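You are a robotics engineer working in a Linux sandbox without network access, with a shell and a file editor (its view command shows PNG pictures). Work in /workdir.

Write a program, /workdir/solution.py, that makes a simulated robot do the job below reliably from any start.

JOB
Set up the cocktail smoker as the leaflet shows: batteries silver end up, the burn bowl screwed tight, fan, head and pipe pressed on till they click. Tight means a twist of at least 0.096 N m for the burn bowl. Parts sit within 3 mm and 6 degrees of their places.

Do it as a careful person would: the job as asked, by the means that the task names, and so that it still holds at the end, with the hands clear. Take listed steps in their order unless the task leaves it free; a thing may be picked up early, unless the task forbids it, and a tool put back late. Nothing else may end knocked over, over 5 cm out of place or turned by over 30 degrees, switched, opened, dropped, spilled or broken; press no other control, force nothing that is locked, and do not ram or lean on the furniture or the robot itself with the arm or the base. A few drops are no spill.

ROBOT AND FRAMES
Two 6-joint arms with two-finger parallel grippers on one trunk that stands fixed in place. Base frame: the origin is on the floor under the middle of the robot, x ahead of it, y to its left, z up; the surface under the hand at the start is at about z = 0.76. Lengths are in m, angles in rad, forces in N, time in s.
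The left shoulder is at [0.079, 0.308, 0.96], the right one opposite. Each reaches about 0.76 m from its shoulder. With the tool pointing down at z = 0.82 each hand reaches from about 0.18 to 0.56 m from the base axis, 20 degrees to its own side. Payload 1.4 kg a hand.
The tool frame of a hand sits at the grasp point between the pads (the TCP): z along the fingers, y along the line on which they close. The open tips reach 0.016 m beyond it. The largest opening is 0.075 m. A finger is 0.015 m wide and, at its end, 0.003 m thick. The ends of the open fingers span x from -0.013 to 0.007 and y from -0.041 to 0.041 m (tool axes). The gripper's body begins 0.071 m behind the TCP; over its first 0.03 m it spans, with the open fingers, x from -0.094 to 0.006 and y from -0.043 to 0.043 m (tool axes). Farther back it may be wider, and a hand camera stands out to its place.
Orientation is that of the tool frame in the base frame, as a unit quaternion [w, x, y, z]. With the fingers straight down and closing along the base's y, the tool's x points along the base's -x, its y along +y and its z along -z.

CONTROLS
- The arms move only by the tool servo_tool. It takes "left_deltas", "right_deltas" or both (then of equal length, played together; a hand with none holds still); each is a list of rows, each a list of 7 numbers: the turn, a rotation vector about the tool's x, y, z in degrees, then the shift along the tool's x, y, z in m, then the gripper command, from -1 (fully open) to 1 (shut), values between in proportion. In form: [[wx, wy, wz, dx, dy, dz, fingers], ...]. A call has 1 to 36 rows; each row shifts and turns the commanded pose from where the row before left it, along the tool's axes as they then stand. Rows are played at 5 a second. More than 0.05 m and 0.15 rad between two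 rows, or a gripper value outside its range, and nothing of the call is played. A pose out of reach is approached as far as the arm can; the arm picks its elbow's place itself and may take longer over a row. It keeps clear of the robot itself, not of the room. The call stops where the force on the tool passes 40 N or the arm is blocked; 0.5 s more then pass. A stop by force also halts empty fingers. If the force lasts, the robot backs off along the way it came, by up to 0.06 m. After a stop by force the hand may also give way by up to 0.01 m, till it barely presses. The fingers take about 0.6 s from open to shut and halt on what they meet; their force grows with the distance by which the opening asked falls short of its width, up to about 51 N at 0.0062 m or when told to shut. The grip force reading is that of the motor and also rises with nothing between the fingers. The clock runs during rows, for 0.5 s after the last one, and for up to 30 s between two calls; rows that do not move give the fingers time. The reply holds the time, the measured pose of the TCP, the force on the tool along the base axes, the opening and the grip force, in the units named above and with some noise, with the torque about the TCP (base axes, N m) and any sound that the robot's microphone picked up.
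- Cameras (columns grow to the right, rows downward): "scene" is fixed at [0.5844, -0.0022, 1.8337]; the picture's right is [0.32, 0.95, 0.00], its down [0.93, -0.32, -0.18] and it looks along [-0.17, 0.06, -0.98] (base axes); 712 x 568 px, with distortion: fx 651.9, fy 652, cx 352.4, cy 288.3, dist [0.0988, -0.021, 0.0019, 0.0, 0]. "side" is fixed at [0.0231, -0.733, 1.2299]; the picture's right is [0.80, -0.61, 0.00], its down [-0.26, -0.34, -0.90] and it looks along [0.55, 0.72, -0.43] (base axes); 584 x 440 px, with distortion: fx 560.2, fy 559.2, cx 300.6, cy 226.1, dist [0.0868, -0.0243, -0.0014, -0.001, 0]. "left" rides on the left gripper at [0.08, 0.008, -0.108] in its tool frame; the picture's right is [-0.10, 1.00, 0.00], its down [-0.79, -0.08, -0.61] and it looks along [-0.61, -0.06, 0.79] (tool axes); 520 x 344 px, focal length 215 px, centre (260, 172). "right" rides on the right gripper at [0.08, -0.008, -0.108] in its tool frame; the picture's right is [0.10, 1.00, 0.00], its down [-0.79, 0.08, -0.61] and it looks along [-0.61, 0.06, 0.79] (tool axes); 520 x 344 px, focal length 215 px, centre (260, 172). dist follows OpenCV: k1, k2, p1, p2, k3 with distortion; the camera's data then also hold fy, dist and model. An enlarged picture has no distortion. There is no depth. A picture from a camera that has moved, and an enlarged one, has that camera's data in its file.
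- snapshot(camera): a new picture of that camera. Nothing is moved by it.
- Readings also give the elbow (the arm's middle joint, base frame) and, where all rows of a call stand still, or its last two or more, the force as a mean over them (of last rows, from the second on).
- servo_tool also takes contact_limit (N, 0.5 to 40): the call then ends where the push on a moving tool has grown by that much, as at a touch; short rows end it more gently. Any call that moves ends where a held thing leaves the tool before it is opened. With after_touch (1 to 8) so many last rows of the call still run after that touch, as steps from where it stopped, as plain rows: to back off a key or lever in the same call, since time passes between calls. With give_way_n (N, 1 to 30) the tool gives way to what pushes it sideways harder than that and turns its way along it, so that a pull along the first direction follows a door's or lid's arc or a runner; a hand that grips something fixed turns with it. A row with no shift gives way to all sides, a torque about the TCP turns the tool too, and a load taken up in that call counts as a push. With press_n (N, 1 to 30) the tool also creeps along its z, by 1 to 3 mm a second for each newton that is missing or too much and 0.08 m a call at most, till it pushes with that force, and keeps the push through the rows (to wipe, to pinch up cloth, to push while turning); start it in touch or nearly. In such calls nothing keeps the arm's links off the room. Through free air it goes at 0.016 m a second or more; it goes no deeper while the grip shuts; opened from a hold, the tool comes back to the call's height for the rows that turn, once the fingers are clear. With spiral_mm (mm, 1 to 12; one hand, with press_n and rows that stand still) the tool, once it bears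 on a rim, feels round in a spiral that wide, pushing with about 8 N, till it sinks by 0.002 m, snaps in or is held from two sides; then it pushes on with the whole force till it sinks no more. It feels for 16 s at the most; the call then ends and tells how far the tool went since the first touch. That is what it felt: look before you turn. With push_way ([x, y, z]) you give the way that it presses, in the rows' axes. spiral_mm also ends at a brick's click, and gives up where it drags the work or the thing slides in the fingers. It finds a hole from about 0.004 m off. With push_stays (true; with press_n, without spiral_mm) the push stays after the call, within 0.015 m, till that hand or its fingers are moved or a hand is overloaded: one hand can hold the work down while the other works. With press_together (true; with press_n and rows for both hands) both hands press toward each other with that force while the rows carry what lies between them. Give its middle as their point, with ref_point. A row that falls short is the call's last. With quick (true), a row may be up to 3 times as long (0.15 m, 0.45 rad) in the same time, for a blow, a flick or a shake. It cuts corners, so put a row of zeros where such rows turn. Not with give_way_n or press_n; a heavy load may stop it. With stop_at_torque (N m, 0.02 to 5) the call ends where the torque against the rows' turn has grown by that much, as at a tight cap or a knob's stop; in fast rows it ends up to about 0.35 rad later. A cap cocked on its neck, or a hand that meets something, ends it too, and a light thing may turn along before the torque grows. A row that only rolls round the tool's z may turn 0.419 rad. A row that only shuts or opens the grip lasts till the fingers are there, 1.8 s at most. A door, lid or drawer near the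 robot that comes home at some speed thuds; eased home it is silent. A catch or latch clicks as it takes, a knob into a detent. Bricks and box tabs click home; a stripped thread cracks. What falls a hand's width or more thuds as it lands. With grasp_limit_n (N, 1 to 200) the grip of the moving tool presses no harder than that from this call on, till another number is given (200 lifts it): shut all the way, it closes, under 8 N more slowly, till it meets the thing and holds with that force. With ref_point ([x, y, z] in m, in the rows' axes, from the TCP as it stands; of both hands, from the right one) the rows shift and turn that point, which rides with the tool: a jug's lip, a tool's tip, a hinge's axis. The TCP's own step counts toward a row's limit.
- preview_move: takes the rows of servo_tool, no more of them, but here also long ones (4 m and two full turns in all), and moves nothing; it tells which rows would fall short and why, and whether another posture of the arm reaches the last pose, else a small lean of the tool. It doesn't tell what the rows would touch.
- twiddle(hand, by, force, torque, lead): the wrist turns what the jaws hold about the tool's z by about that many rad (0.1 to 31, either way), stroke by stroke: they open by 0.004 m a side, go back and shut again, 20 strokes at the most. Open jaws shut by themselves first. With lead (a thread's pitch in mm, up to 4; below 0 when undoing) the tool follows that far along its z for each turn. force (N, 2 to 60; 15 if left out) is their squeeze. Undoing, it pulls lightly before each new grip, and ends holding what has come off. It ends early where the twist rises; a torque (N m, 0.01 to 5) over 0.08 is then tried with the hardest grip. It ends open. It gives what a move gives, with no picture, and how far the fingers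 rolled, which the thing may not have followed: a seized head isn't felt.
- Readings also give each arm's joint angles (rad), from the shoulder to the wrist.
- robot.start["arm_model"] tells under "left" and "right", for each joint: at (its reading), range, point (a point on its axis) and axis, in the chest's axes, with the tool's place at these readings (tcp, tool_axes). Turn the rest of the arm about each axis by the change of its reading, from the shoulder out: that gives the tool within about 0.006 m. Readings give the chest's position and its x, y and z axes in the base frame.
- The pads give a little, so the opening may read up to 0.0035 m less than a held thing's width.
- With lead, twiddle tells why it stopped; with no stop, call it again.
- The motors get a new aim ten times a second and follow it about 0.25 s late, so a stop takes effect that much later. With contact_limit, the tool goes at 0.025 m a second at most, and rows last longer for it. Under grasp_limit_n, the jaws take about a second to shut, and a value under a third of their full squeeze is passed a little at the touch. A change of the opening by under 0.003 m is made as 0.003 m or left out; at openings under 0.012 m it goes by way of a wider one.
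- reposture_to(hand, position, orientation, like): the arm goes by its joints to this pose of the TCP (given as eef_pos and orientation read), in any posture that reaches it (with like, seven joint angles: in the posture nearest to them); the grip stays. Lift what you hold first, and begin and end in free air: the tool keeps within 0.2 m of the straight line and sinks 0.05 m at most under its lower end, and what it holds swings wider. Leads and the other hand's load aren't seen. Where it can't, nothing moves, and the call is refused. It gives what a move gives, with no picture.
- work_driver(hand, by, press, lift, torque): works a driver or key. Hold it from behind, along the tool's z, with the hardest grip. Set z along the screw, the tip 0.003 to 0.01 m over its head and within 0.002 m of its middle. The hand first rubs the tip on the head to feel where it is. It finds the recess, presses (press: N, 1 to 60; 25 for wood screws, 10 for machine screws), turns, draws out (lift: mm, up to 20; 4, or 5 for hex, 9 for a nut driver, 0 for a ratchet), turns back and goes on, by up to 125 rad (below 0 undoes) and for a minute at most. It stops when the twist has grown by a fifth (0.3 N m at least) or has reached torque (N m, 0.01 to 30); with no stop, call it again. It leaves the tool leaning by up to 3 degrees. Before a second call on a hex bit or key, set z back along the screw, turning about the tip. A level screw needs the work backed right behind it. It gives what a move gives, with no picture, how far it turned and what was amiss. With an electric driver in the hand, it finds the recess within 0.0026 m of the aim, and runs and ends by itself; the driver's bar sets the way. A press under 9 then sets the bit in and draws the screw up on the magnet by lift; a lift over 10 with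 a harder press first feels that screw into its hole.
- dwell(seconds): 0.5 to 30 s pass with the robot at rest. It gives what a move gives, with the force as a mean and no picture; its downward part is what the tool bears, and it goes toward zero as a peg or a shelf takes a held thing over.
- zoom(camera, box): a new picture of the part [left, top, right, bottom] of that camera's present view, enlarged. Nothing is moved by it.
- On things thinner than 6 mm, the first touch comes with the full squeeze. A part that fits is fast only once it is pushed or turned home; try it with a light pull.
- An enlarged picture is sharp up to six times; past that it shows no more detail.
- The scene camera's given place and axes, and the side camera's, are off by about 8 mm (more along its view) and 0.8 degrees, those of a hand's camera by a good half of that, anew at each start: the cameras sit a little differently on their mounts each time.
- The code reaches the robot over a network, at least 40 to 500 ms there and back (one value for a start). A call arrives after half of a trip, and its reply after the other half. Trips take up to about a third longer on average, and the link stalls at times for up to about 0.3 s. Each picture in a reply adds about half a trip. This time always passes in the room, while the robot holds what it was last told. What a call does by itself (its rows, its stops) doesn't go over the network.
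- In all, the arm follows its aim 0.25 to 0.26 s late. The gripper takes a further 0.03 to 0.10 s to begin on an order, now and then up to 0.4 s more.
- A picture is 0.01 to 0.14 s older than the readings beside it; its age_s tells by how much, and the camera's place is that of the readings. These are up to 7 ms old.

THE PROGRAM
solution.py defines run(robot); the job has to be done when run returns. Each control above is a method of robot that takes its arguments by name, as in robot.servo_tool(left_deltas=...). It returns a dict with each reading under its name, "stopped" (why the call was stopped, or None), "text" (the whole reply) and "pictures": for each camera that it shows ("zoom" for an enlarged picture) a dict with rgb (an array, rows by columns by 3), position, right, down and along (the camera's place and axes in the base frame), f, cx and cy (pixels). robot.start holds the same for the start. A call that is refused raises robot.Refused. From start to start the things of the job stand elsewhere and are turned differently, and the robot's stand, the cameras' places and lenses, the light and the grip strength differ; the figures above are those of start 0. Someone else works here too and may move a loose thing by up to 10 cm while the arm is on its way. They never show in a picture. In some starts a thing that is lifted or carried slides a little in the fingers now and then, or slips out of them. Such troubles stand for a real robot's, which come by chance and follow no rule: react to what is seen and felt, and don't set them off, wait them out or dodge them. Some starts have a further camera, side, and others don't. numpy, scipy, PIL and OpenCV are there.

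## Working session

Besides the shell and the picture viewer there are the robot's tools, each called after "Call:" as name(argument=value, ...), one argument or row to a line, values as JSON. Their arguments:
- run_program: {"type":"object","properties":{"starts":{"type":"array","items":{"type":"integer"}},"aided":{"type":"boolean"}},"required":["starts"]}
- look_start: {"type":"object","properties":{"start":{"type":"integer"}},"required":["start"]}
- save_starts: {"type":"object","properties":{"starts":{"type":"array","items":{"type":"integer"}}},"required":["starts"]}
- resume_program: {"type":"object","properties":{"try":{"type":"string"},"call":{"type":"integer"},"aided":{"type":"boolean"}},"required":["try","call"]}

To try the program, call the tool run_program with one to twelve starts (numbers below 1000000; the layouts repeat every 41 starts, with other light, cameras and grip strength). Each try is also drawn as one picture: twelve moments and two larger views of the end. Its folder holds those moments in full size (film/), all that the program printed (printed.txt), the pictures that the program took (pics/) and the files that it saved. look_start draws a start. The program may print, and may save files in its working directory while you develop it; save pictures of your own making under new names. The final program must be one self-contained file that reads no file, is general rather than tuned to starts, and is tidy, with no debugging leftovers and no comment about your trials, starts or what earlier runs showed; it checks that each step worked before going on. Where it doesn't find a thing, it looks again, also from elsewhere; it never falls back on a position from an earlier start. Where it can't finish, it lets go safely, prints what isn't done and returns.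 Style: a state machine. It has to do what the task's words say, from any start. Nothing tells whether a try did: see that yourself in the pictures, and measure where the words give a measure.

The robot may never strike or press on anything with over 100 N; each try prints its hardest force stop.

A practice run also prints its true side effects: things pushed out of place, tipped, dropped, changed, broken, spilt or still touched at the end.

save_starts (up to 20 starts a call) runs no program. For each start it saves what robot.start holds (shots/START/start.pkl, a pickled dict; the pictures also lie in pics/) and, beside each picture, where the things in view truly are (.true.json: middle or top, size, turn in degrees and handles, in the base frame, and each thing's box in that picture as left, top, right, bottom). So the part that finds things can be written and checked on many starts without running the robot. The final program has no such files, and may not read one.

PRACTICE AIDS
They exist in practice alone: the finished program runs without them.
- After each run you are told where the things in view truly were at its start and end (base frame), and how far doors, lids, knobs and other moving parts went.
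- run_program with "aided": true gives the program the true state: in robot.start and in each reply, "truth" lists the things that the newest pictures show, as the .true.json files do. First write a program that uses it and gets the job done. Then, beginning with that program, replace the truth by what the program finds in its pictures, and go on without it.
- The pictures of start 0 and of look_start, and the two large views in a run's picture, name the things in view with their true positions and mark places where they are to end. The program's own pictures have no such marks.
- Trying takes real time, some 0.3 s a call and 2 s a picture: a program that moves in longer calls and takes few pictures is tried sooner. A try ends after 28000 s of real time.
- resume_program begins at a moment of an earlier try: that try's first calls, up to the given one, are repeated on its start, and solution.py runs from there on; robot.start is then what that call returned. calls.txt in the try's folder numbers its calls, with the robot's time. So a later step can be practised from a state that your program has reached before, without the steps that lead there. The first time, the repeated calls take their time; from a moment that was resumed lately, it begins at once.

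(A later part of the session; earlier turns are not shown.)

```bash
cd /workdir && cat src/head.py src/arm.py src/room.py
```

```text
"""Sets up the cocktail smoker in the order of its leaflet.

Things are found by fitting edge models to the pictures. The board serves as the target on which both
arms and their cameras are calibrated, and every part is lined up by two cameras before it goes in.
"""
import re
from collections import Counter, namedtuple
from contextlib import suppress
from dataclasses import dataclass
from enum import Enum, auto
from functools import cached_property, lru_cache
from itertools import combinations, permutations, product, takewhile

import cv2
import numpy as np
from scipy import ndimage
from scipy.optimize import least_squares
from scipy.spatial import ConvexHull
from scipy.spatial.transform import Rotation

MM = 0.001
TABLE = 0.76
UP = np.array([0.0, 0.0, 1.0])
SIDE = {"left": 1.0, "right": -1.0}


# ---------------------------------------------------------------- one arm

STIFFNESS = np.array([80.0, 80.0, 80.0, 14.0, 10.0, 10.0])
FRICTION = np.array([5.0, 14.0, 6.5, 4.0, 5.5, 4.5]) * 1e-3
OPEN = 75.0
PAD, TIP = np.array([[-2, 0, 8], [5.5, 0, 16]]) * MM


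class Slipped(Exception):
    """A held part has left the fingers."""


class Blocked(Exception):
    """An arm has met something on its way."""


class Link:
    """The robot and its latest readings."""

    def __init__(self, robot):
        self.robot, self.readings = robot, robot.start


class Eye:
    """One of the robot's cameras."""

    def __init__(self, link, name):
        self.link, self.name = link, name
        picture = link.robot.start["pictures"][name]
        self.mount, self.frame = camera_pose(picture), np.array(picture["rgb"].shape[1::-1])
        self.f, self.centre = picture["f"], np.array([picture["cx"], picture["cy"]])

    @property
    def camera(self):
        return self.mount

    def picture(self, box=None):
        if box is None:
            return self.link.robot.snapshot(camera=self.name)["pictures"][self.name]
        return self.link.robot.zoom(camera=self.name, box=[float(v) for v in box])["pictures"]["zoom"]


class Arm(Eye):
    """One arm. Joint angles and poses are the true ones: the readings corrected by the calibration.

    A joint comes to rest short of its aim by its friction, and off it by its sag; aims allow for both.
    """

    def __init__(self, link, hand):
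        super().__init__(link, hand)
        self.hand = hand
        self.command, self.aimed, self.opening = self.read_pose(), ik(hand, self.read_pose()), OPEN
        self.offsets, self.sag, self.bare, self.way = np.zeros((4, 6))
        self.mount = self.given_mount = inv(self.read_pose()) @ self.mount
        self.heard, self.load, self.hold, self.adrift = "", None, np.eye(4), False

    def read(self, name):
        return self.link.readings[f"{self.hand}_{name}"]

    def read_pose(self):
        w, x, y, z = self.read("orientation")
        return pose(Rotation.from_quat([x, y, z, w]).as_matrix(), self.read("eef_pos"))

    @property
    def joints(self):
        return ik(self.hand, self.read_pose()) + self.offsets

    @property
    def tool(self):
        return fk(self.hand, self.joints)

    @property
    def camera(self):
        return self.tool @ self.mount

    @property
    def width(self):
        return self.read("grip_width") / MM

    def slack(self, q):
        """How far the joints are from their nearest limit, in rad; 0.08 m of reach to spare count as one."""
        read = q - self.offsets
        spare = (UPPER + FORE) * (1 - np.cos(np.maximum(np.minimum(q, read)[..., 2] - FORE_BEND, 0) / 2))
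        return np.minimum(np.minimum(read - Q_MIN, Q_MAX - read).min(-1), spare / 0.08)

    def aim(self, q, force=0.0, point=np.zeros(3)):
        """The aim at which the joints rest at q while a point of the tool bears down with force."""
        aim = q - self.offsets + self.sag + self.way * FRICTION
        if force:
            lever = fk(self.hand, q)[:3, :3] @ point
            aim = aim + force * jacobian(self.hand, q).T @ np.r_[-UP, np.cross(lever, -UP)] / STIFFNESS
        return aim

    def play(self, aims, **options):
        """Sends joint aims as rows, rounded as the robot takes them. Tells whether all of them were played."""
        commands, rows = [self.command], []
        for aim in aims:
            start, end = commands[-1], fk(self.hand, np.clip(aim, Q_MIN + 0.02, Q_MAX - 0.01))
            far, turn = gap(start, end)
            count = int(max(far / 0.045, turn / 0.14)) + 1
            for k in range(count):
                step = untwist(inv(commands[-1]) @ between(start, end, (k + 1) / count))
                turn, slide = np.round(np.degrees(step[:3]), 2), np.round(step[3:], 4)
                rows.append([*turn.tolist(), *slide.tolist(), float(1 - 2 * self.opening / OPEN)])
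                commands.append(commands[-1] @ pose(rot(np.radians(turn)), slide))
        for first in range(0, len(rows), 36):
            reply = self.link.robot.servo_tool(**{self.hand + "_deltas": rows[first:first + 36]}, **options)
            self.link.readings = reply
            self.heard += " ".join(line for line in reply["text"].splitlines() if line.startswith("heard"))
            short = re.search(r"out of reach.*?row (\d+)", reply["text"])
            if reply["stopped"] or short:
                self.command, self.way, self.adrift = self.read_pose(), np.zeros(6), not reply["stopped"]
                if self.adrift and gap(*commands[first + int(short[1]) - 1:][:2])[0] < 0.008:
                    self.command = commands[first + int(short[1]) - 1]
                self.aimed = ik(self.hand, self.command)
                if self.load and "left the tool" in (reply["stopped"] or ""):
                    raise Slipped
                return False
        self.command, self.aimed = commands[-1], aims[-1]
        return True

    def anchor(self):
        """A row that fell short leaves the commanded pose unsure; after a free move it follows from the readings."""
        if self.adrift:
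            self.aimed, self.adrift = self.aim(self.joints), False
            self.command = fk(self.hand, self.aimed)

    def follow(self, path, pace=1.0, force=0.0, **options):
        """Goes through the joint angles in path, easing in and out; pace 1 is 0.15 m or 0.5 rad a second."""
        path = np.array(path)
        tools = [fk(self.hand, q) for q in path]
        steps = [max(gap(a, b)[0] / 0.03, gap(a, b)[1] / 0.1, 1e-6) / pace for a, b in zip(tools, tools[1:])]
        length = np.r_[0, np.cumsum(steps)]
        count = int(length[-1]) + 3
        done = np.cumsum(np.minimum(np.minimum(np.arange(count) + 1, count - np.arange(count)), 2.5))
        points = np.array([np.interp(np.r_[0, done] / done[-1] * length[-1], length, joint) for joint in path.T]).T
        aims, turning = [], points[0].copy()
        for q in points[1:]:
            goes = np.abs(q - turning) > 0.001
            self.way = np.where(goes, np.sign(q - turning), self.way)
            turning = np.where(goes, q, turning)
            aims.append(self.aim(q, force, PAD))
        return self.play(aims + aims[-1:], **options)

    def line(self, start, end):
        far, turn = gap(start, end)
        return [ik(self.hand, between(start, end, part)) for part in np.linspace(0, 1, int(max(far / 0.01, turn / 0.05)) + 2)]

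    def glide(self, T, pace=1.0, **options):
        """Takes the tool to T in a straight line."""
        return self.follow(self.line(self.tool, T), pace, **options)

    def settle(self, T, point, within):
        """Brings a point of the tool to where T puts it, with every joint's friction taken up for going on down."""
        goal, sag = ik(self.hand, T), self.sag
        trend = ik(self.hand, moved(T, -0.01 * UP)) - goal
        self.way = np.where(np.abs(trend) > 0.002, np.sign(trend), np.where(self.way == 0, 1, self.way))
        back = self.way * (2 * FRICTION + 0.006)
        for _ in range(3):
            self.play([self.aim(goal) - back * part for part in (1, 1, 0.4, 0.15, 0, 0)])
            miss = np.linalg.norm((apply(T, point) - apply(self.tool, point)) * [1, 1, 0.6])
            self.sag = self.sag + np.clip(goal - self.joints, -0.012, 0.012) * np.clip(miss / 0.004, 0.4, 0.9)
            if miss < within:
                break
        if miss > 0.003:
            self.sag = sag
        return miss <= 0.003

    def lower(self, by, speed, force=0.0):
        """Goes straight down from where it is, at speed in m a second, and ends bearing down with force."""
        start, aim = self.tool, self.aimed - self.aim(self.joints)
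        depths = np.linspace(0, by, int(by / speed / 0.2) + 2)[1:]
        steps = [(ik(self.hand, moved(start, -depth * UP)), 0.0) for depth in depths]
        steps += [(steps[-1][0], force * part) for part in (0.5, 1, 1, 1)]
        return self.play([aim + self.aim(q, load, PAD) for q, load in steps])

    def weigh(self, T):
        """Allows for the weight of a load that has just been lifted to T."""
        if T[2, 3] - self.tool[2, 3] > 0.003:
            self.sag = self.sag + 0.8 * np.clip(ik(self.hand, T) - self.joints, -0.04, 0.04) * [0, 1, 1, 1, 1, 0]

    def unload(self):
        """Takes the load to be borne elsewhere, and aims at where the arm is, so that it won't spring when it lets go."""
        self.load, self.sag, self.way = None, self.bare, np.zeros(6)
        self.aimed = self.aim(self.joints)

    def lean(self, T, point, forces):
        """Keeps the tool at T while a point of it bears down with each of the forces in turn."""
        return self.play([self.aim(ik(self.hand, T), force, point) for force in forces])

    def grip(self, opening, force=200.0):
        """Sets the fingers' opening in millimetres, with no more squeeze than force."""
        self.opening = float(np.clip(opening, 0, OPEN))
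        return self.play([self.aimed] * 3, grasp_limit_n=float(force))


# ---------------------------------------------------------------- keeping clear

FAR = 0.06
DETOURS = ((0, 0, 0), (0.04, 0, 0), (0.08, 0, 0), (0.08, 0.05, 0), (0.02, 0, 0.08), (0.12, 0.03, 0), (0.12, 0.09, 0),
           (0.08, 0.03, 0.1), (0.17, 0.07, 0), (0.22, 0.12, 0))    # up, toward the shoulder, to the arm's own side


def skin(block, step):
    """Points over the faces of a block that is given by its eight corners."""
    block = block.reshape(2, 2, 2, 3)
    sizes = [np.linalg.norm(np.diff(block, axis=k), axis=-1).max() for k in range(3)]
    grid = np.array(list(product(*[np.linspace(0, 1, int(size / step) + 2) for size in sizes])))
    grid = grid[((grid == 0) | (grid == 1)).any(1)]
    return np.einsum("ni,nj,nk,ijkd->nd", *np.stack([1 - grid, grid], -1).transpose(1, 0, 2), block)


@lru_cache(None)
def hand_skin(width):
    return np.vstack([skin(block, np.clip(4 - block[:, 2].max() / 6, 4, 14)) for block in hand_blocks(width)]) * MM


def headroom(points, tools):
    """How far the points of a hand are from coming too near the table, at a tool pose or at each of several."""
    return (tools[..., 2, :3] @ points.T + tools[..., 2, 3:] - TABLE + np.clip(points[:, 2], -0.01, 0.012)).min(-1)


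class Room:
    """Where the things stand, and ways for the hands among them."""

    def __init__(self, arms):
        self.arms, self.places = arms, {}

    def standing(self):
        return {name: (SHAPES[name], T) for name, T in {"fixtures": UPRIGHT, **self.places}.items()}

    def bodies(self, but=None):
        """Shapes and poses of the standing things, and of the hands and their loads save for the arm but."""
        found = self.standing()
        for arm in self.arms.values():
            if arm is not but:
                found[arm.hand] = hand_shape(round(max(arm.width, 0))), arm.tool
                if arm.load:
                    found[arm.load] = SHAPES[arm.load], arm.tool @ arm.hold
        return found

    def ground(self, point):
        """Height of what lies under a point: one of the wooden plates, or the table."""
        for name, top in (("board", DECK), ("rack", RACK_TOP), ("stand", RACK_TOP)):
            if name in self.places and (np.abs(apply(inv(self.places[name]), point)[:2]) < SHAPES[name].box[1, :2]).all():
                return TABLE + top * MM
        return TABLE

    @staticmethod
    def clearance(points, bodies):
        least = FAR
        for shape, T in bodies:
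            least = shape.distance(apply(inv(T), points), least)
        return least

    def gauge(self, arm, width, ignore=()):
        """A function that tells how near this hand, at a tool pose, comes to anything; its tips may touch the table."""
        bodies, points = [body for name, body in self.bodies(arm).items() if name not in ignore], hand_skin(round(width))
        return lambda T: min(self.clearance(apply(T, points), bodies), headroom(points, T))

    def route(self, arm, goal, margin):
        """Joint angles from here to goal: the shortest way that keeps the margin, else the clearest."""
        points = hand_skin(round(max(arm.width, 0) if arm.load else arm.opening))
        if arm.load:
            points = np.vstack([points, apply(arm.hold, SHAPES[arm.load].points)])
        bodies = list(self.bodies(arm).values())

        def room_at(T):
            return min(self.clearance(apply(T, points), bodies), apply(T, points)[:, 2].min() - TABLE)

        def waypoint(q, lift, back, aside):
            T = fk(arm.hand, q)
            inward = unit((shoulder(arm.hand) - T[:3, 3]) * [1, 1, 0]) * min(back, max(T[0, 3] - 0.3, 0))
            T = moved(T, inward + [0, aside * SIDE[arm.hand], max(min(end[2, 3] for end in ends) + lift - T[2, 3], 0)])
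            return np.clip(ik(arm.hand, T), np.minimum(Q_MIN + arm.offsets + [0.1, 0.1, 0.5, 0.1, 0.1, 0.1], q),
                           np.maximum(Q_MAX + arm.offsets - 0.08, q))

        ends = [fk(arm.hand, q) for q in (arm.joints, goal)]
        tight = [(T, room_at(T) - 0.002) for T in ends]
        routes = []
        for detour in DETOURS:
            stops = [arm.joints, waypoint(arm.joints, *detour), waypoint(goal, *detour), goal]
            path = np.vstack([np.linspace(a, b, int(np.abs(b - a).max() / 0.04) + 2) for a, b in zip(stops, stops[1:])])
            spare = min(room_at(T) - min(margin, *(room + 0.2 * gap(T, end)[0] for end, room in tight))
                        for T in (fk(arm.hand, q) for q in path))
            if spare >= 0:
                return path
            routes.append((spare - 0.03 * sum(detour), path))
        return max(routes, key=lambda route: route[0])[1]

    def travel(self, arm, T, margin=0.03):
        if not arm.follow(self.route(arm, ik(arm.hand, T), margin), 0.8 if arm.load else 1.2):
            raise Blocked
        arm.anchor()

    def hover(self, arm, x, y, z, tilt):
        """Takes the hand to a place in the air on its own side, facing away from its shoulder."""
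        spot = np.array([x, y * SIDE[arm.hand], z])
        T = pose(tool_axes(bearing(arm.hand, spot), tilt), spot)
        if gap(arm.tool, T)[0] > 0.02:
            self.travel(arm, T, 0.04)

    def park(self, arm):
        self.hover(arm, 0.18, 0.44, 1.08, 0.3)
```

```bash
cd /workdir && cat src/sight.py src/plan.py
```

```text
# ---------------------------------------------------------------- seeing

Search = namedtuple("Search", "span step grain least")
SEARCHES = {"board": Search(360, 6, 5, 0.5), "rack": Search(360, 8, 4, 0.55), "first battery": Search(1, 1, 1.2, 0.55),
            "second battery": Search(1, 1, 1.2, 0.55), "pellet": Search(1, 1, 1.2, 0.6), "stand": Search(360, 8, 4, 0.5),
            "pipe": Search(360, 5, 2, 0.55), "head": Search(360, 12, 3, 0.55), "fan": Search(36, 12, 1.5, 0.6),
            "bowl": Search(1, 1, 1.5, 0.55), "mould": Search(1, 1, 2, 0.6), "ice": Search(1, 1, 1.5, 0.55),
            "dome": Search(1, 1, 3, 0.45), "glass": Search(1, 1, 2, 0.42)}
LOOKOUTS = ((0.33, 0.3, 1.05, 0.4), (0.33, 0.14, 1.02, 0.2), (0.44, 0.36, 1.0, 0.5), (0.27, 0.32, 1.0, 0.1))
BOARD_VIEWS = ((10, 0, 0.16, 0.17), (25, 30, 0.12, 0.15), (20, -40, 0.12, 0.16), (30, 0, 0.08, 0.14),
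               (0, 0, 0.22, 0.14), (5, 25, 0.2, 0.2), (35, -20, 0.1, 0.19))


def upright(T):
    return T[2, 2] > 0.7


class Sight:
    """Takes pictures, finds the things in them, and calibrates the arms."""

    def __init__(self, link, room):
        self.link, self.room = link, room
        self.scene = Eye(link, "scene")
        self.sightings, self.fingers, self.boards = [], {}, {}

    def overview(self, eye, count):
        """A camera's whole view, put together from count by count enlarged parts."""
        boxes = [np.r_[np.maximum(eye.frame * at / count - 4, 0), np.minimum(eye.frame * (at + 1) / count + 4, eye.frame)]
                 for at in corners(range(count), range(count))]
        return View(mosaic([eye.picture(box) for box in boxes]), eye.camera)

    def look(self, eye, points=None, margin=0.0):
        """A view from a camera, enlarged on the points if there are any."""
        box = None
        if points is not None:
            c = apply(inv(eye.camera), points)
            depth = np.maximum(c[:, 2:], 0.03)
            pixels, pad = eye.centre + eye.f * c[:, :2] / depth, eye.f * margin / depth.min()
            low, high = np.clip([pixels.min(0) - pad, pixels.max(0) + pad], 0, eye.frame)
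            half = eye.frame / 2 * np.clip(((high - low) / eye.frame).max(), 1 / 6, 1)
            middle = np.clip((low + high) / 2, half, eye.frame - half)
            box = np.r_[middle - half, middle + half]
        view = View(eye.picture(box), eye.camera)
        view.blockers = list(self.room.bodies().values())
        return view

    def overviews(self, first):
        """Views of the table, one after another: from the scene camera, then from the hands, first one first."""
        arms = sorted(self.room.arms.values(), key=lambda arm: arm is not first)
        for arm in arms:
            self.room.park(arm)
        yield self.overview(self.scene, 3)
        for lookout, arm in product(LOOKOUTS, arms):
            if not arm.load:
                arm.opening = OPEN
                self.room.hover(arm, *lookout)
                yield self.overview(arm, 3)

    def spot(self, view, shape, search, shunned):
        """Best fit of a shape that stands on the table or on a plate, clear of the other things and the shunned places."""
        reach = np.clip((view.eye[2] - TABLE) * (0.09 if search.span > 1 else 0.055), 0.03, 0.1)
        spots = corners(np.arange(0.26 + reach, 0.82, 2 * reach), np.arange(-0.55 + reach, 0.58, 2 * reach), [TABLE])
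        spots = spots[view.inside(view.project(spots), -0.1 * view.size.max())]
        poses = [pose(rz(a), p) for a in np.radians(np.arange(0, search.span, search.step)) for p in spots]
        view.blockers = others = list(self.room.bodies().values())

        def grounded(T):
            T = moved(T, (view.eye - T[:3, 3]) * (self.room.ground(T[:3, 3]) - TABLE) / (view.eye[2] - TABLE))
            free = (all(np.linalg.norm(T[:2, 3] - place[:2]) > 0.02 for place in shunned)
                    and self.room.clearance(apply(T, shape.points), others) > -0.015
                    and self.room.clearance(apply(T, [shape.middle]), others) > 0)
            shows = free and len(view.trace(shape, T).pixels) > 0.4 * len(view.trace(shape, T, -1000, blocked=False).pixels)
            return T if shows else None

        found = sweep(view, shape, poses, 1.45 * reach, search.grain * MM, best=8, grounded=grounded)
        return best_fit([refine([view], shape, T, spread((0.3, 0.3, 6), (6, 6, 2)), 0.006, rounds=4) for T in found])

    def survey(self, view, layouts, shunned):
        """The places of the things in whichever layout fits a view from above best; nothing if none fits."""
        found, best = {}, 0
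        for layout in layouts:
            name, rest = next(iter(layout.items()))
            search = SEARCHES[name]
            if abs(rest[2, 2]) < 0.7 and search.span < 360:
                search = search._replace(span=360, step=12)
            fit = self.spot(view, Shape.joined([(SHAPES[member], at) for member, at in layout.items()]), search, shunned)
            if fit.support > max(search.least, best):
                T = pose(rz(yaw_of(fit.pose)), [*fit.pose[:2, 3], self.room.ground(fit.pose[:3, 3])])
                found, best = {member: T @ at for member, at in layout.items()}, fit.support
        return found

    def vantage(self, arm, target, tilt, swing, back, up):
        """Tool pose that lies back from and above the target, or None if the arm can't be there."""
        heading = bearing(arm.hand, target) + np.radians(swing) * np.array([0.6, 1])
        T = pose(tool_axes(heading[1], np.radians(tilt)), target + up * UP - back * rz(heading[0])[:, 0])
        free = arm.slack(ik(arm.hand, T)) > 0.12 and self.room.gauge(arm, OPEN)(T) > 0.035
        return T if free else None

    def post(self, arm, worker, tools, staying):
        """The tool pose from which a hand best sees the board and the load of the working hand at its tool poses.

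        Poses near the present one are worth so much more as staying says. None if there is no room anywhere.
        """
        view = View({"rgb": np.zeros((*arm.frame[::-1], 3)), "f": arm.f, "cx": arm.centre[0], "cy": arm.centre[1]}, None)
        shape, hand, standing = SHAPES[worker.load], hand_shape(round(OPEN)), self.room.standing().values()
        target = apply(np.mean(tools, 0) @ worker.hold, shape.middle)
        across = unit(target - (tools[-1] @ worker.mount)[:3, 3])

        def share(thing, P, T, tool):
            view.blockers = [*standing, (hand, T), (hand_shape(round(worker.width)), tool)]
            return len(view.trace(thing, P).pixels) / (1 + len(view.trace(thing, P, -1000, blocked=False).pixels))

        def worth(T):
            view.camera = T @ arm.mount
            seen = np.mean([share(shape, tool @ worker.hold, T, tool) for tool in tools])
            return (2 * seen + share(SHAPES["board"], self.room.places["board"], T, tools[-1])
                    + np.linalg.norm(np.cross(across, unit(target - view.eye))) - 2 * np.linalg.norm(target - view.eye)
                    + staying * (gap(arm.tool, T)[0] < 0.001 + 0.05 * (staying < 0)))

        specs = product((25, 45), -SIDE[arm.hand] * np.array([-15, 0, 15, 30, 45]), (0.19, 0.24, 0.29), (0.07, 0.13))
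        posts = [T for T in (arm.tool, *(self.vantage(arm, target, *spec) for spec in specs)) if T is not None
                 and self.room.clearance(apply(T, hand_skin(round(OPEN))), [(hand, tool) for tool in tools]) > 0.025]
        return max(posts, key=worth, default=None)

    def fit_board(self, arm, reach):
        """Fit of the board, within reach of its known place, as this hand's camera sees it."""
        shape, B = SHAPES["board"], self.room.places["board"]
        views = [self.look(arm)]
        rolls = np.radians(np.arange(-9, 10, 3)) if reach > 0.02 else [0.0]
        axis = unit(B[:3, 3] - views[0].eye)
        found = sweep(views[0], shape, [turned(B, rot(axis * a), B[:3, 3]) for a in rolls], reach, 2 * MM)
        B = best_fit([refine(views, shape, T, spread(4, 10), 0.008, rounds=4) for T in found] or
                     [Fit(B, None, 0, 0, 0)]).pose
        for xs, height in (((45, 120), 85), ((-115, -10), 25)):
            views.append(self.look(arm, apply(B, corners(xs, (-35, 35), (15, height)) * MM), 0.005))
        return refine(views, shape, B, spread(4, 10), 0.004)

    def locate(self, views, name, guesses, reach, slack):
        """Fit of a thing that is within reach of one of the guessed poses, the first by preference.

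        It may lean off that pose by about slack degrees.
        """
        shape, cov, fits = SHAPES[name], spread((slack, slack, 5), 4), []
        yaws = {"fan": (-9, 0, 9, 18), "head": (-8, -4, 0, 4, 8), "pipe": (-6, -3, 0, 3, 6)}.get(name, (0,))
        for T in guesses:
            poses = [T @ pose(rz(a)) for a in np.radians(yaws)]
            starts = [T] + [S for view in views for S in sweep(view, shape, poses, reach, 0.8 * MM, best=2)]
            fits.append(best_fit([refine(views, shape, S, cov, 0.002, rounds=4) for S in starts]))
        return best_fit(fits) if best_fit(fits).support > fits[0].support + 0.04 else fits[0]

    def board_for(self, arm):
        """Where this hand's camera has the board, or None if it sees too little of it."""
        known = self.boards.get(arm)
        if known is None or max(gap(known[0], arm.camera)) > 0.0005:
            fits = (self.fit_board(arm, reach) for reach in (0.012, 0.11))
            sound = (fit.pose for fit in fits if fit.support > 0.5 and np.sqrt(np.diag(fit.cov)[3:]).max() < MM)
            self.boards[arm] = arm.camera, next(sound, None)
        return self.boards[arm][1]

    def views_of(self, name, T, reach):
        """Close views of a thing near the pose T on the board, each camera put right by what it sees of the board."""
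        views = []
        for arm in self.room.arms.values():
            if self.board_for(arm) is not None:
                change = self.room.places["board"] @ inv(self.board_for(arm))
                views.append(self.look(arm, apply(inv(change) @ T, SHAPES[name].points), reach))
                views[-1].camera = change @ arm.camera
        return views

    def fit_fingers(self, arm, views):
        """Finds the camera's mount from views of the fingers, taken at the present opening."""
        shape, prior = finger_shape(arm.width), inv(arm.given_mount)
        for view in views:
            view.camera, view.blockers = np.eye(4), []
        cov = np.linalg.inv(adjoint(prior)) @ spread(0.6, 4) @ np.linalg.inv(adjoint(prior)).T
        starts = [moved(prior, np.array(by) * MM) for by in product((-5, 0, 5), repeat=3)]
        fit = best_fit([refine(views, shape, T, cov, 0.003, prior, 4) for T in starts])
        if fit.support > 0.45:
            self.fingers[arm.hand] = fit.pose, fit.cov + spread(0.1, 0.2)
        else:
            self.fingers[arm.hand] = prior, cov
        return fit

    def calibrate(self, arm):
        """Views the board from several sides to find the arm's joint offsets. Tells whether enough views fitted."""
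        finger_views, count = [], 0
        arm.opening = 44.0
        for spec in BOARD_VIEWS:
            T = self.vantage(arm, apply(self.room.places["board"], [-0.03 * SIDE[arm.hand], 0, 0.03]), *spec)
            if count == 5 or T is None:
                continue
            self.room.travel(arm, T, 0.04)
            fit = self.fit_board(arm, 0.07 if count == 0 else 0.035 if count == 1 else 0.015)
            finger_views.append(self.look(arm, apply(arm.tool, corners((-25, 7), (-32, 32), (-25, 16)) * MM)))
            if fit.support > 0.6:
                count += 1
                self.sightings.append((arm, arm.joints - arm.offsets, inv(fit.pose) @ arm.camera))
                self.solve()
        self.fit_fingers(arm, finger_views)
        self.solve()
        return count >= 3

    def solve(self):
        """Joint offsets, camera mounts and board pose that explain all sightings of the board."""
        arms = list(self.room.arms.values())
        board = self.room.places["board"]
        priors = [self.fingers.get(arm.hand, (inv(arm.given_mount), spread(0.6, 4))) for arm in arms]
        weights = [np.linalg.cholesky(np.linalg.inv(cov)).T for _, cov in priors]

        def unpack(x):
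            mounts = [inv(tool @ twist(m)) for (tool, _), m in zip(priors, x[15:].reshape(2, 6))]
            return board @ pose(rz(x[0]), [x[1], x[2], 0]), x[3:15].reshape(2, 6), mounts

        def misses(x):
            B, offsets, mounts = unpack(x)
            out = [x[:3] / [0.015, 0.015, 0.015], x[3:15] / 0.08, weights[0] @ x[15:21], weights[1] @ x[21:]]
            for arm, q, camera in self.sightings:
                k = arms.index(arm)
                miss = untwist(inv(fk(arm.hand, q + offsets[k]) @ mounts[k]) @ B @ camera)
                out += [np.degrees(miss[:3]) / 0.2, miss[3:] / (0.7 * MM)]
            return np.concatenate(out)

        B, offsets, mounts = unpack(least_squares(misses, np.zeros(27), loss="soft_l1", f_scale=2, x_scale=0.01).x)
        for arm, offset, mount in zip(arms, offsets, mounts):
            arm.offsets, arm.mount = offset, mount
        change = B @ inv(board)
        self.scene.mount = change @ self.scene.mount
        self.room.places.update({name: change @ T for name, T in self.room.places.items()})


# ---------------------------------------------------------------- grips

@dataclass(frozen=True)
class Part:
    """How a part is held and where it goes; lengths in millimetres, forces in newtons."""
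    base: str           # what it goes on
    seat: tuple         # where its foot is let go, in the axes of the base
    sink: float         # how far it goes down once it has met the base
    width: float        # between the pads
    tips: float         # height of the fingertips over its foot
    push: float = 0     # the most that it is pressed with while it is held
    crown: tuple = ()   # where the fingertips can press on it
    clicks: bool = False
    keyed: bool = False
    axis: float = 0     # where it is gripped along its x
    spare: float = 0    # how far from its foot it is picked up if it has tumbled
    squeeze: float = 35
    over: float = 22    # how high over the entry it is carried in
    fall: float = 0     # how far it sinks once it is let go
    play: float = 2.5   # how far aside it may end


PARTS = {
    "first battery": Part("board", (CELL_X, CELL_Y, 43.7), 32.7, 14.2, 36, 28, (0, 0, 50), spare=14),
    "second battery": Part("board", (CELL_X, -CELL_Y, 43.7), 32.7, 14.2, 36, 28, (0, 0, 50), spare=14),
    "fan": Part("board", (MOTOR_X, 0, 82), 9.5, 32, 2, 28, (0, 0, 13.8), clicks=True, spare=6, squeeze=45),
    "head": Part("board", (UNIT_X, 0, UNIT_TOP), 6, 18, 31.5, 24, (-2, 0, LID), clicks=True, keyed=True, axis=SOCKET_X,
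                 squeeze=60),
    "bowl": Part("head", (STUD_X, 0, LID), 8.8, 26.9, 12, spare=17),
    "pellet": Part("bowl", (0, 0, 12), 14, 15.1, 18, 4, (0, 0, 29.7), spare=9, squeeze=20),
    "glass": Part("board", (RING_X, 0, DECK), 6.5, 57, 42, squeeze=20),
    "ice": Part("glass", (0, 0, 48.5), 0, 40, 11, squeeze=15, over=28, fall=38, play=8),
    "dome": Part("board", (RING_X, 0, DECK), 6.5, 24, 113.5, squeeze=45, over=75),
    "pipe": Part("head", (SOCKET_X - LEG_X, 0, LID), 15.5, 9.9, 0, 32, (41, 0, BAR_Z + 5), clicks=True, keyed=True,
                 squeeze=60),
}
Plan = namedtuple("Plan", "cost arm pick put taker meeting grip", defaults=(np.inf, *[None] * 6))
HEADINGS = np.radians(np.arange(0, 360, 10))


def side_grip(point, heading, tilt):
    """Tool pose with a pad on each side of the upright through a point, the fingertips reaching down to it."""
    R = tool_axes(heading, tilt)
    return pose(R, point + (8 * np.cos(tilt) + 8.5 * np.sin(tilt)) * MM * UP - R @ PAD)


def bar_grip(along, lean, heading, tilt):
    """Tool pose, in the pipe's axes, across its bar: tilted along it and leaning about it."""
    return pose(rx(lean) @ tool_axes(heading, tilt), np.array([along, 0, BAR_Z]) * MM) @ shift(3, 0, -5)


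def fitting_grips(name):
    """Rows of grips, in the part's axes, that can put it in place, and what each row costs.

    The grips of one row differ only by a turn of a round part about its axis.
    """
    part = PARTS[name]
    if name == "pipe":
        specs = corners((-30, 0, 30), np.radians(np.arange(-100, 101, 10)), (0, np.pi), np.radians(np.arange(-30, 46, 15)))
        costs = 4 * np.abs(specs[:, 1]) + 6 * np.abs(specs[:, 3]) + (30 - specs[:, 0]) / 6
        return np.array([[bar_grip(*spec)] for spec in specs]), costs
    tilts, point = np.radians(np.arange(0, 66, 5)), np.array([part.axis, 0, part.tips]) * MM
    grips = np.array([[side_grip(point, heading, tilt) for heading in HEADINGS] for tilt in tilts])
    return (grips.reshape(-1, 1, 4, 4), np.repeat(5 * tilts, len(HEADINGS))) if part.keyed else (grips, 5 * tilts)


def rescue_grips(name, P):
    """Grips, in the part's axes, that take it up from the tumbled pose P, and what each costs."""
    axis, spots = P[:3, 2], [(0, 0, PARTS[name].spare)]
    if name == "pipe":
        axis, spots = P[:3, 0], [(-30, 0, BAR_Z), (0, 0, BAR_Z)]
    points = apply(P, np.array(spots) * MM)
    points[:, 2] = np.maximum(points[:, 2] - 0.009, apply(P, SHAPES[name].points)[:, 2].min() + MM)
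    headings = HEADINGS if abs(axis[2]) > 0.7 else np.arctan2(axis[1], axis[0]) + np.array([0, np.pi])
    specs = list(product(points, headings, np.radians(np.arange(-20, 51, 10))))
    return inv(P) @ np.array([side_grip(*spec) for spec in specs]), np.array([3 * abs(spec[2]) for spec in specs])


def backed(T, by):
    """The tool pose drawn back upward, the pads staying in their planes."""
    return moved(T, by * unit(UP - T[2, 1] * T[:3, 1]))


def strain(arm, tools, lift=0.0, gauge=None):
    """How ill each of the tool poses suits the arm, given that it has to come down to them from lift above."""
    q = ik(arm.hand, tools)
    slack, above = arm.slack(q), arm.slack(ik(arm.hand, moved(tools, lift * UP)))
    cost = 12 * np.maximum(0.5 - slack, 0) + 12 * np.maximum(0.3 - above, 0)
    cost += 0.3 * q[..., 5] ** 2 + 2 * (q[..., 4] - np.pi / 2) ** 2
    cost[np.minimum(slack, above) < 0.08] = np.inf
    if gauge:
        room = np.array([min(gauge(backed(T, by)) for by in (0, 0.015)) for T in tools[cost < np.inf]])
        cost[cost < np.inf] += np.maximum(0.008 - room, 0) / 0.003 + 20 * (room < 0.001)
    return cost


class Planner:
    """Chooses the arms and the grips that take a part from where it is to its goal."""

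    def __init__(self, room, name, goal, failed):
        self.room, self.name, self.part, self.failed = room, name, PARTS[name], failed
        self.place, (self.grips, self.costs) = room.places[name], fitting_grips(name)
        self.puts = {}
        for arm in room.arms.values():
            gauge = room.gauge(arm, self.part.width + 5, [*SIDE, name, *["glass"] * (name == "ice")])
            costs = strain(arm, goal @ self.grips, (self.part.sink + self.part.over) * MM, gauge)
            if name == "pipe":
                rolled = [turned(goal, rot(goal[:3, 0] * a), apply(goal, BAR_Z * MM * UP)) for a in (-0.12, 0.12)]
                costs = (costs + np.minimum(np.max([strain(arm, P @ self.grips, 0.02) for P in rolled], 0), 20)) / 2
            self.puts[arm] = self.costs + costs.min(1), goal @ self.grips[range(len(costs)), costs.argmin(1)]

    def picking(self, arm, grips):
        """What it costs to pick the part up by each grip; those like one that has failed cost more."""
        tools = self.place @ grips
        costs = strain(arm, tools, 0.05, self.room.gauge(arm, min(self.part.width + 14, OPEN), SIDE))
        for T in self.failed:
            costs += 3 * (np.abs((tools - T) * [1, 1, 1, 10]).max((-2, -1)) < 0.3)
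        return costs

    def direct(self, arm):
        picks, (puts, tools) = self.picking(arm, self.grips), self.puts[arm]
        row = (picks.min(1) + puts).argmin()
        return Plan(picks[row].min() + puts[row], arm, self.place @ self.grips[row, picks[row].argmin()], tools[row])

    def relayed(self, giver, taker):
        """One hand picks the part up and passes it to the other, which turns it farther than one wrist can."""
        firsts, picks = (self.grips[:, 0], self.costs / 8) if upright(self.place) else rescue_grips(self.name, self.place)
        picks, (puts, tools) = picks + self.picking(giver, firsts), self.puts[taker]
        chosen = [k for k in picks.argsort()[:60] if picks[k] < 20]
        rows = [(row, G) for row in puts.argsort() if puts[row] < 30 for G in self.grips[row, ::3]][:60]
        if not chosen or not rows:
            return Plan()
        turns = np.radians(corners(range(0, 360, 15), range(0, 121, 30), range(0, 360, 30)))
        middle = pose(p=-SHAPES[self.name].middle)
        meetings = np.array([pose(rz(a) @ ry(b) @ rz(c), [0.33, 0, 0.96]) @ middle for a, b, c in turns])
        gives = np.array([picks[k] + strain(giver, meetings @ firsts[k]) + turns[:, 1] for k in chosen])
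        takes = np.array([puts[row] + strain(taker, meetings @ G, 0.02) for row, G in rows])
        totals = np.array([(give + takes).min(1) for give in gives])
        best, width = Plan(), round(self.part.width + 14)
        for a, b in zip(*np.unravel_index(totals.argsort(None), totals.shape)):
            if totals[a, b] >= best.cost:
                break
            first, (row, second) = firsts[chosen[a]], rows[b]
            room = min(self.room.clearance(apply(one, hand_skin(width)), [(hand_shape(width), other)])
                       for one, other in permutations((first, second)))
            cost = totals[a, b] + max(0.02 - room, 0) / 0.003
            if room > 0.004 and cost < best.cost:
                best = Plan(cost, giver, self.place @ first, tools[row], taker, meetings[(gives[a] + takes[b]).argmin()], second)
        return best

    def best(self):
        arms = self.room.arms.values()
        plans = [self.direct(arm) for arm in arms] if upright(self.place) else []
        if not plans or self.name == "pipe":
            plans += [self.relayed(*pair) for pair in permutations(arms)]
        return min(plans, key=lambda plan: plan.cost)
```

```bash
cd /workdir && cat exp/dev.py exp/only.py tools/mk.sh tools/ck.sh tools/sum.py tmp/v.py; tools/mk.sh exp/dev.py
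```

```text
import pickle, time, traceback
np.set_printoptions(precision=2, suppress=True, linewidth=200)
LOG = open('log.txt', 'w')
def say(*a,**k):
    print(*a, file=LOG, flush=True,**k)
NAMES={'oak pellet':'pellet','rocks glass':'glass','ice ball':'ice','smoke dome':'dome','fan wheel':'fan','smoker head':'head','burn bowl':'bowl','smoke pipe':'pipe','ice mould':'mould','smoker board':'board'}
def true_poses(truth):
    out={};nb=0
    for t in truth or []:
        n=NAMES.get(t['name'])
        if t['name']=='battery': n=('first battery','second battery')[nb];nb+=1
        if n is None or 'centre' not in t: continue
        out[n]=pose(rz(np.radians(t['yaw'])),[*t['centre'][:2],t['foot_top_z'][0]])
    return out
def fmt(x): return '[%.1f %.1f %.1f deg | %.1f %.1f %.1f mm]'%(*np.degrees(x[:3]),*(x[3:]*1e3))
def spy(cls,name,after):
    f=getattr(cls,name)
    def g(*a,**k):
        r=f(*a,**k);after(r,*a,**k);return r
    setattr(cls,name,g)
spy(Sight,'fit_board',lambda r,s,arm,reach:(r.support<.6 or VERBOSE or reach>.1) and say('  board',arm.hand,reach,'%.2f'%r.support,r.count,fmt(untwist(inv(s.room.places['board'])@r.pose)),'sd',np.sqrt(np.diag(r.cov)[3:])*1e3))
spy(Sight,'fit_fingers',lambda r,s,arm,v:say('  fingers',arm.hand,'%.2f'%r.support,r.count,fmt(untwist(arm.given_mount@r.pose)),'sd',fmt(np.sqrt(np.diag(r.cov)))))
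VIEWS=[]
def keep(tag,views,**k):
    VIEWS.append(dict(tag=tag,views=[dict(rgb=np.uint8(v.rgb),f=v.f,cx=v.centre[0]+.5,cy=v.centre[1]+.5,camera=v.camera.copy(),blockers=[(next((n for n,x in SHAPES.items() if x is s),None) or round(2*s.bulk[0][:,1].min()),T) for s,T in v.blockers]) for v in views],**k))
def save(): pickle.dump(VIEWS,open('views.pkl','wb'))
VERBOSE=0
J=None
def on_locate(r,s,views,name,T,*a):
    T=T[0]
    keep(name+' '+STATE,views,fits=[(name,r.pose)])
    say('  locate',name,'%.2f'%r.support,r.count,'moved',fmt(untwist(inv(T)@r.pose)),*(('goal',fmt(untwist(inv(J.goal)@r.pose))) if STATE not in('approach','hand_over') else ()),len(views))
spy(Sight,'locate',on_locate)
def on_play(r,a,aims,**k):
    R=a.link.readings
    known=('stops so far','t:','left_','right_','left joints allow','right joints allow','chest','truth')
    extra=[l for l in R['text'].splitlines() if not l.startswith(known)]
    if extra or not r: say('   !!',a.hand,R['stopped'],extra)
    if J and J.todo and J.part.base in J.places:
        print(a.link.robot.calls,STATE,a.hand,len(aims),'part',fmt(untwist(inv(J.goal)@a.tool@a.hold)) if a.load else '','lag',((np.array(aims[-1])+a.offsets-a.joints)*1e3).round(),'way',a.way.astype(int),'sag',(a.sag*1e3).round(),'F',a.read('force'),'M',a.read('moment'),'w %.1f'%a.width,file=TRACE,flush=True)
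    if STATE in LOUD and J and a is J.arm:
        P=inv(J.goal)@a.tool@a.hold
        say('    play',fmt(untwist(P)),'F',np.array(R.get(a.hand+'_mean force',a.read('force'))),'M',a.read('moment'),'w %.1f'%a.width)
LOUD=('insert','press','screw');TRACE=open('log.txt'.replace('log','trace'),'w') if LOG.name!='/dev/null' else LOG
spy(Arm,'play',on_play)
spy(Arm,'settle',lambda r,a,T,point=np.zeros(3),within=0:say('  settle',r,(apply(a.tool,point)-apply(T,point))*1e3))
spy(Arm,'grip',lambda r,a,*x:say('  grip',x,'%.1f'%a.width,a.read('grip_force')))
def ht(T): return '(%.0f %.0f)'%(np.degrees(np.arctan2(T[1,2],T[0,2])),np.degrees(np.arccos(-T[2,2])))
def on_plan(p,*a): say('  plan',p.arm and (p.arm.hand,'%.1f'%p.cost,ht(p.pick),ht(p.put)),p.taker and ('relay',p.grip[:3,3]*1e3,ht(p.meeting@p.grip)))
spy(Planner,'best',on_plan)
spy(Sight,'spot',lambda r,s,view,shape,search,sh:say('  spot',search,'%.2f'%r.support,r.count,r.pose[:3,3]*1e3,'%.0f'%np.degrees(yaw_of(r.pose))))
spy(Sight,'overview',lambda r,s,eye,n:(setattr(r,'blockers',list(s.room.bodies().values())),keep('overview '+eye.name,[r],fits=[],places=dict(s.room.places))))
spy(Job,'set_board',lambda r,j,B:say('  set board',B[:3,3]*1e3,'%.1f'%np.degrees(yaw_of(B))))
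def only(j):
    if ONLY:
        keepers=[n for n in PARTS if n in ONLY or n not in j.untouched]
        for n in list(PARTS):
            if n not in keepers: del PARTS[n]
        j.todo=[n for n in ONLY]
spy(Job,'calibrate',lambda r,j:only(j))
STATE=''
def wrap_state(n):
    f=getattr(Job,n)
    def g(j):
        global STATE,J
        STATE,J=n,j
        if n in CKPT: checkpoint(j,n)
        if n!='choose': say('==',n,j.todo[:1],'t',j.link.readings['t'],'real %.0f'%(time.time()-T0),'call',j.link.robot.calls)
        return f(j)
    setattr(Job,n,g)
for st in State:
    if hasattr(Job,st.name.lower()): wrap_state(st.name.lower())
T0=time.time()
_run=run
CKPT=('approach','press','carry','hand_over','find','poke','lost','finish','check','put_down')
RESUME=None;ONLY=None
class Proxy:
    def __init__(s,robot): s.robot,s.start,s.calls,s.Refused=robot,robot.start,0,robot.Refused
    def __getattr__(s,n):
        def f(**k):
            s.calls+=1
            return getattr(s.robot,n)(**k)
        return f
def plain(x,j):
    if isinstance(x,Counter): return ('@cnt',{k.name:v for k,v in x.items()})
    if isinstance(x,Arm): return ('@arm',x.hand)
    if isinstance(x,tuple) and hasattr(x,'_fields'): return ('@nt',type(x).__name__,[plain(v,j) for v in x])
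    return x
def unplain(x,j):
    if isinstance(x,tuple) and len(x) and isinstance(x[0],str):
        if x[0]=='@cnt': return Counter({State[k]:v for k,v in x[1].items()})
        if x[0]=='@arm': return j.arms[x[1]]
        if x[0]=='@nt': return globals()[x[1]](*[unplain(v,j) for v in x[2]])
    return x
def checkpoint(j,n):
    start={k:v for k,v in j.link.robot.start.items() if k!='pictures'}
    start['pictures']={c:{k:(v.shape if k=='rgb' else v) for k,v in p.items()} for c,p in j.link.robot.start['pictures'].items()}
    pickle.dump(dict(state=n,calls=j.link.robot.calls,start=start,readings={k:v for k,v in j.link.readings.items() if k!='pictures'},
      arms={h:{k:v for k,v in a.__dict__.items() if k!='link'} for h,a in j.arms.items()},places=j.places,scene=j.sight.scene.mount,
      job={k:plain(v,j) for k,v in j.__dict__.items() if k not in('link','arms','room','sight','places')}),open('ck_%d.pkl'%j.link.robot.calls,'wb'))
def resumed(robot):
    import base64,zlib
    c=pickle.loads(zlib.decompress(base64.b64decode(RESUME)))
    for p in c['start']['pictures'].values(): p['rgb']=np.zeros(p['rgb'],np.uint8)
    robot.start,robot.calls=c['start'],c['calls']
    j=Job(robot);j.link.readings=c['readings']
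    for h,a in j.arms.items(): a.__dict__.update(c['arms'][h])
    j.places.update(c['places']);j.sight.scene.mount=c['scene']
    for a in j.arms.values(): a.bare=getattr(a,'bare',a.sag);a.aimed=c['arms'][a.hand].get('aimed',ik(a.hand,a.command))
    j.__dict__.update({k:unplain(v,j) for k,v in c['job'].items()})
    return j,State[c['state'].upper()]
def main(robot):
    if RESUME:
        j,state=resumed(robot)
        only(j)
        for n in list(PARTS):
            if n not in j.todo and n in j.untouched: del PARTS[n]
        j.visits[state]-=1;j.run(state)
    else:
        j=Job(robot)
        j.run()
def run(robot):
    try: main(Proxy(robot))
    except Exception: say(traceback.format_exc());raise
    finally:
        save()
        if J and 'board' in J.places: say('end',*(n+fmt(untwist(inv(J.places['board'])@T)) for n,T in J.places.items() if n in PARTS and n not in J.todo),'board',J.places.get('board',np.eye(4))[:3,3]*1e3,sep='\n  ')
ONLY=['head','dome','pipe']
#!/bin/bash
cd /workdir; cat $(for f in $(cat src/ORDER); do echo src/$f.py; done) "$@" > solution.py; python -c "exec(open('solution.py').read().replace(\"open('log.txt'\",\"open('/dev/null'\"))"
#!/bin/bash
# tools/ck.sh RUN CALL [extra files]: dev build that resumes from a checkpoint
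cd /workdir; r=$1; c=$2; shift 2
python -c "
import base64,zlib
print('RESUME=%r'%base64.b64encode(zlib.compress(open('runs/$r/ck_$c.pkl','rb').read())).decode())" > tmp/ck.py
tools/mk.sh exp/dev.py tmp/ck.py "$@"
# one line per part: states and key numbers.  python tools/sum.py RUN...
import sys,re,glob
for r in sys.argv[1:]:
    d=glob.glob(f'/workdir/runs/{r}*')[0];print('#',d.split('/')[-1]);part=None;out=[];st='';n=0;last=''
    def flush():
        if out: print(' ',part,' '.join(out))
        out.clear()
    for l in open(d+'/log.txt'):
        m=re.match(r"== (\w+) \[(.*)\] t ([\d.]+) real (\d+) call (\d+)",l)
        if m:
            if st=='align' and last: out.append('x%d %s'%(n,last))
            st=m[1];n=0;last=''
            if m[2]!=part: flush();part=m[2];out.append('t%.0f'%float(m[3]))
            if st=='screw' and out[-1].strip('s')=='': out[-1]+='s'
            else: out.append({'screw':'s','grasp':'g','carry':'c','insert':'i','release':'r','press':'p','approach':'a@'+m[5],'tighten':'T'}.get(st,st if st in('align','check','thread','calibrate','hand_over') else st.upper()+'@'+m[5]))
        elif l.startswith('  locate'):
            m=re.search(r' ([\d.]+) (\d+) moved \[(.*?) deg \| (.*?) mm\](?: goal \[(.*?) deg \| (.*?) mm\])? (\d)',l);n+=1
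            last='%s/%s(%s)'%(m[1],m[7],m[6] or m[4])
            big=max(abs(float(v)) for v in m[3].split()[:2])>3 or max(abs(float(v)) for v in m[4].split())>4
            if st=='align' and big: out.append('MOVED[%s|%s]'%(m[3],m[4]))
            if st in('approach','hand_over'): out.append(m[1])
            elif st!='align': out.append(last)
        elif l.startswith('  plan'): out.append(re.sub(r"[',]|array|None|\s+$",'',l[7:]))
        elif '!!' in l and 'torque grew' not in l: out.append('!'+l.split(None,2)[2].replace('None','').strip()[:60])
        elif l.startswith('  board'): out.append('B:'+'/'.join(l.split()[1:4]))
        elif 'settle False' in l: out.append('unsettled')
        elif 'Traceback' in l: out.append('CRASH')
    flush()
exec(open('/workdir/tools/env.py').read())
run,pat=sys.argv[1:3];sel=eval(sys.argv[3]) if len(sys.argv)>3 else slice(None)
es=[e for e in load(run) if pat in e['tag']]
es=[es[i] for i in sel] if isinstance(sel,(list,tuple)) else es[sel]
show(es,cols=int(sys.argv[4]) if len(sys.argv)>4 else 3,size=int(sys.argv[5]) if len(sys.argv)>5 else 440)
```

```bash
cd /workdir && d=$(ls -d runs/025_start5*); grep -n "" $d/log.txt | sed -n '/== approach \[.head/,/== find/p' | head -40; grep -E "^(6[5-9]|7[0-7]) " $d/trace.txt | cut -c1-260; python tmp/v.py 025_start5 'pipe approach' '[0,1]' 2 700
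```

```text
15:== approach ['head'] t 64.5 real 96 call 63
16:  plan ('right', '4.0', '(13 25)', '(25 25)') None
17:  locate head 0.84 154 moved [0.2 0.2 0.3 deg | -3.6 3.5 -2.8 mm] 1
18:  locate head 0.88 157 moved [0.1 -0.1 -0.4 deg | -0.2 -0.1 0.1 mm] 1
19:== grasp ['head'] t 71.8 real 107 call 67
20:  settle True [ 0.08 -0.42  0.12]
21:  grip (0, 60) 16.9 51.9
22:== carry ['head'] t 82.6 real 120 call 73
23:== lost ['head'] t 89.6 real 133 call 75
24:== find ['head'] t 91.2 real 135 call 76
26:== approach ['head'] t 98.9 real 151 call 87
27:  plan ('right', '4.1', '(25 25)', '(15 25)') None
28:  locate head 0.83 155 moved [-0.1 -0.3 0.6 deg | -2.5 2.8 -2.9 mm] 1
29:  locate head 0.85 158 moved [-0.3 -0.3 -0.0 deg | -0.3 0.0 -0.1 mm] 1
30:== grasp ['head'] t 108.9 real 164 call 91
31:  settle True [-0.43  0.26 -0.74]
32:  grip (0, 60) 16.6 52.0
33:== carry ['head'] t 117.9 real 177 call 96
34:== align ['head'] t 127.9 real 195 call 98
35:  set board [523.49   8.41 760.33] -95.4
36:  locate head 0.71 250 moved [-0.7 0.4 1.2 deg | 0.9 -0.4 0.3 mm] goal [-1.6 0.1 1.7 deg | 0.3 -4.8 25.0 mm] 2
37:  settle True [-0.79  0.07 -1.38]
38:  locate head 0.63 254 moved [-0.2 -1.2 -1.6 deg | 0.6 0.2 -0.1 mm] goal [-0.3 -1.1 -1.4 deg | 0.6 -0.6 11.5 mm] 2
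39:  settle True [0.7  1.21 0.35]
40:  locate head 0.66 262 moved [0.2 0.7 0.7 deg | 0.0 -0.3 -0.0 mm] goal [0.3 0.9 0.8 deg | -1.2 0.3 13.3 mm] 2
41:  settle True [-0.27  0.03 -0.93]
42:  locate head 0.65 263 moved [0.0 0.1 -0.1 deg | -0.2 0.3 0.3 mm] goal [0.1 0.0 -0.2 deg | -0.2 0.0 12.4 mm] 2
43:== insert ['head'] t 147.8 real 242 call 130
44:    play [0.3 -0.0 -0.3 deg | 0.5 0.5 3.7 mm] F [0.99 1.52 5.63] M [-0.1, 0.04, -0.09] w 16.6
45:  locate head 0.63 250 moved [-0.2 -0.4 -0.0 deg | -0.3 -0.1 0.1 mm] goal [0.1 -0.5 -0.4 deg | 0.2 0.4 3.8 mm] 2
46:== press ['head'] t 151.3 real 254 call 139
47:    play [0.1 -0.2 -0.2 deg | -0.1 0.1 3.2 mm] F [-2.37 -1.01  4.17] M [-0.05, -0.04, -0.01] w 16.6
48:    play [0.1 -0.5 -0.2 deg | 0.4 -0.1 1.7 mm] F [-1.99 -0.77  7.7 ] M [-0.09, -0.06, -0.01] w 16.6
49:    play [0.1 -0.7 -0.2 deg | 0.7 -0.5 -0.6 mm] F [-1.82 -0.71 12.16] M [-0.15, 0.0, -0.03] w 16.6
50:   !! right None ['heard: snap']
51:    play [0.1 -0.7 -0.2 deg | 1.0 -0.6 -4.1 mm] F [-0.18 -0.33 16.66] M [-0.01, 0.16, 0.0] w 16.6
52:    play [0.6 -0.5 -0.3 deg | 0.2 1.3 -0.9 mm] F [-1.6 -0.6  2.1] M [-0.08, -0.04, -0.01] w 16.6
53:    play [0.3 -0.3 -0.4 deg | 1.7 2.2 0.3 mm] F [-0.7  0.  -1.8] M [-0.02, -0.04, -0.1] w 16.6
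54:== release ['head'] t 163.3 real 280 call 145
55:  grip (26,) 26.5 0.0
66 approach right 5 part  lag [ 2.  6.  9. -7.  4. -4.] way [ 1  1  1 -1  1 -1] sag [0. 0. 0. 0. 0. 0.] F [-0.3, -0.1, 1.4] M [0.03, 0.0, 0.01] w 36.0
68 grasp right 6 part  lag [ -5.   9.  11. -14.   6.   5.] way [-1  1  1 -1  1  1] sag [0. 0. 0. 0. 0. 0.] F [0.2, 0.9, 1.1] M [0.01, -0.02, 0.02] w 36.0
69 grasp right 6 part  lag [-3.  9.  2. -0.  6.  2.] way [-1  1  1 -1  1  1] sag [0. 0. 0. 0. 0. 0.] F [-0.9, -0.9, 0.3] M [0.05, 0.0, 0.05] w 36.0
70 grasp right 6 part  lag [-2. 12.  2.  1.  6.  3.] way [-1  1  1 -1  1  1] sag [ 1. -3. -3.  3.  0. -1.] F [-0.7, 0.2, 0.3] M [-0.02, 0.01, 0.0] w 36.0
71 grasp right 5 part  lag [5. 8. 3. 0. 8. 2.] way [ 1  1  1 -1  1  1] sag [ 2. -3. -4.  3.  0. -2.] F [0.1, -0.4, 0.6] M [0.0, 0.03, 0.02] w 36.0
72 grasp right 3 part  lag [5. 7. 3. 0. 8. 2.] way [ 1  1  1 -1  1  1] sag [ 2. -3. -4.  3.  0. -2.] F [-0.3, 0.0, 0.0] M [0.04, -0.01, 0.03] w 16.9
73 grasp right 7 part [-0.2 -0.2 -11.8 deg | 219.0 -116.4 -45.2 mm] lag [  5. -16.  -4.  -4.   3.   1.] way [ 1 -1 -1  1  1  1] sag [ 2. -3. -4.  3.  0. -2.] F [1.2, -0.6, -1.9] M [-0.01, 0.01, 0.02] w 16.9
74 carry left 19 part  lag [ 1.  7. -8. -6.  1. -3.] way [ 1  1 -1 -1 -1  1] sag [0. 0. 0. 0. 0. 0.] F [-0.9, 1.4, -1.0] M [0.0, 0.01, 0.02] w 75.1
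76 lost right 5 part  lag [  3. -14.  -7.   3.   2.  -3.] way [ 0 -1 -1  1  0  0] sag [ 2. -3. -4.  3.  0. -2.] F [0.6, -0.4, -0.8] M [0.03, 0.0, 0.03] w 0.0
77 find right 13 part  lag [-8. -6. -7.  4. -0. -0.] way [-1 -1 -1  1  1  1] sag [ 2. -3. -4.  3.  0. -2.] F [0.6, -0.2, -1.0] M [-0.02, 0.0, 0.0] w 0.0
```

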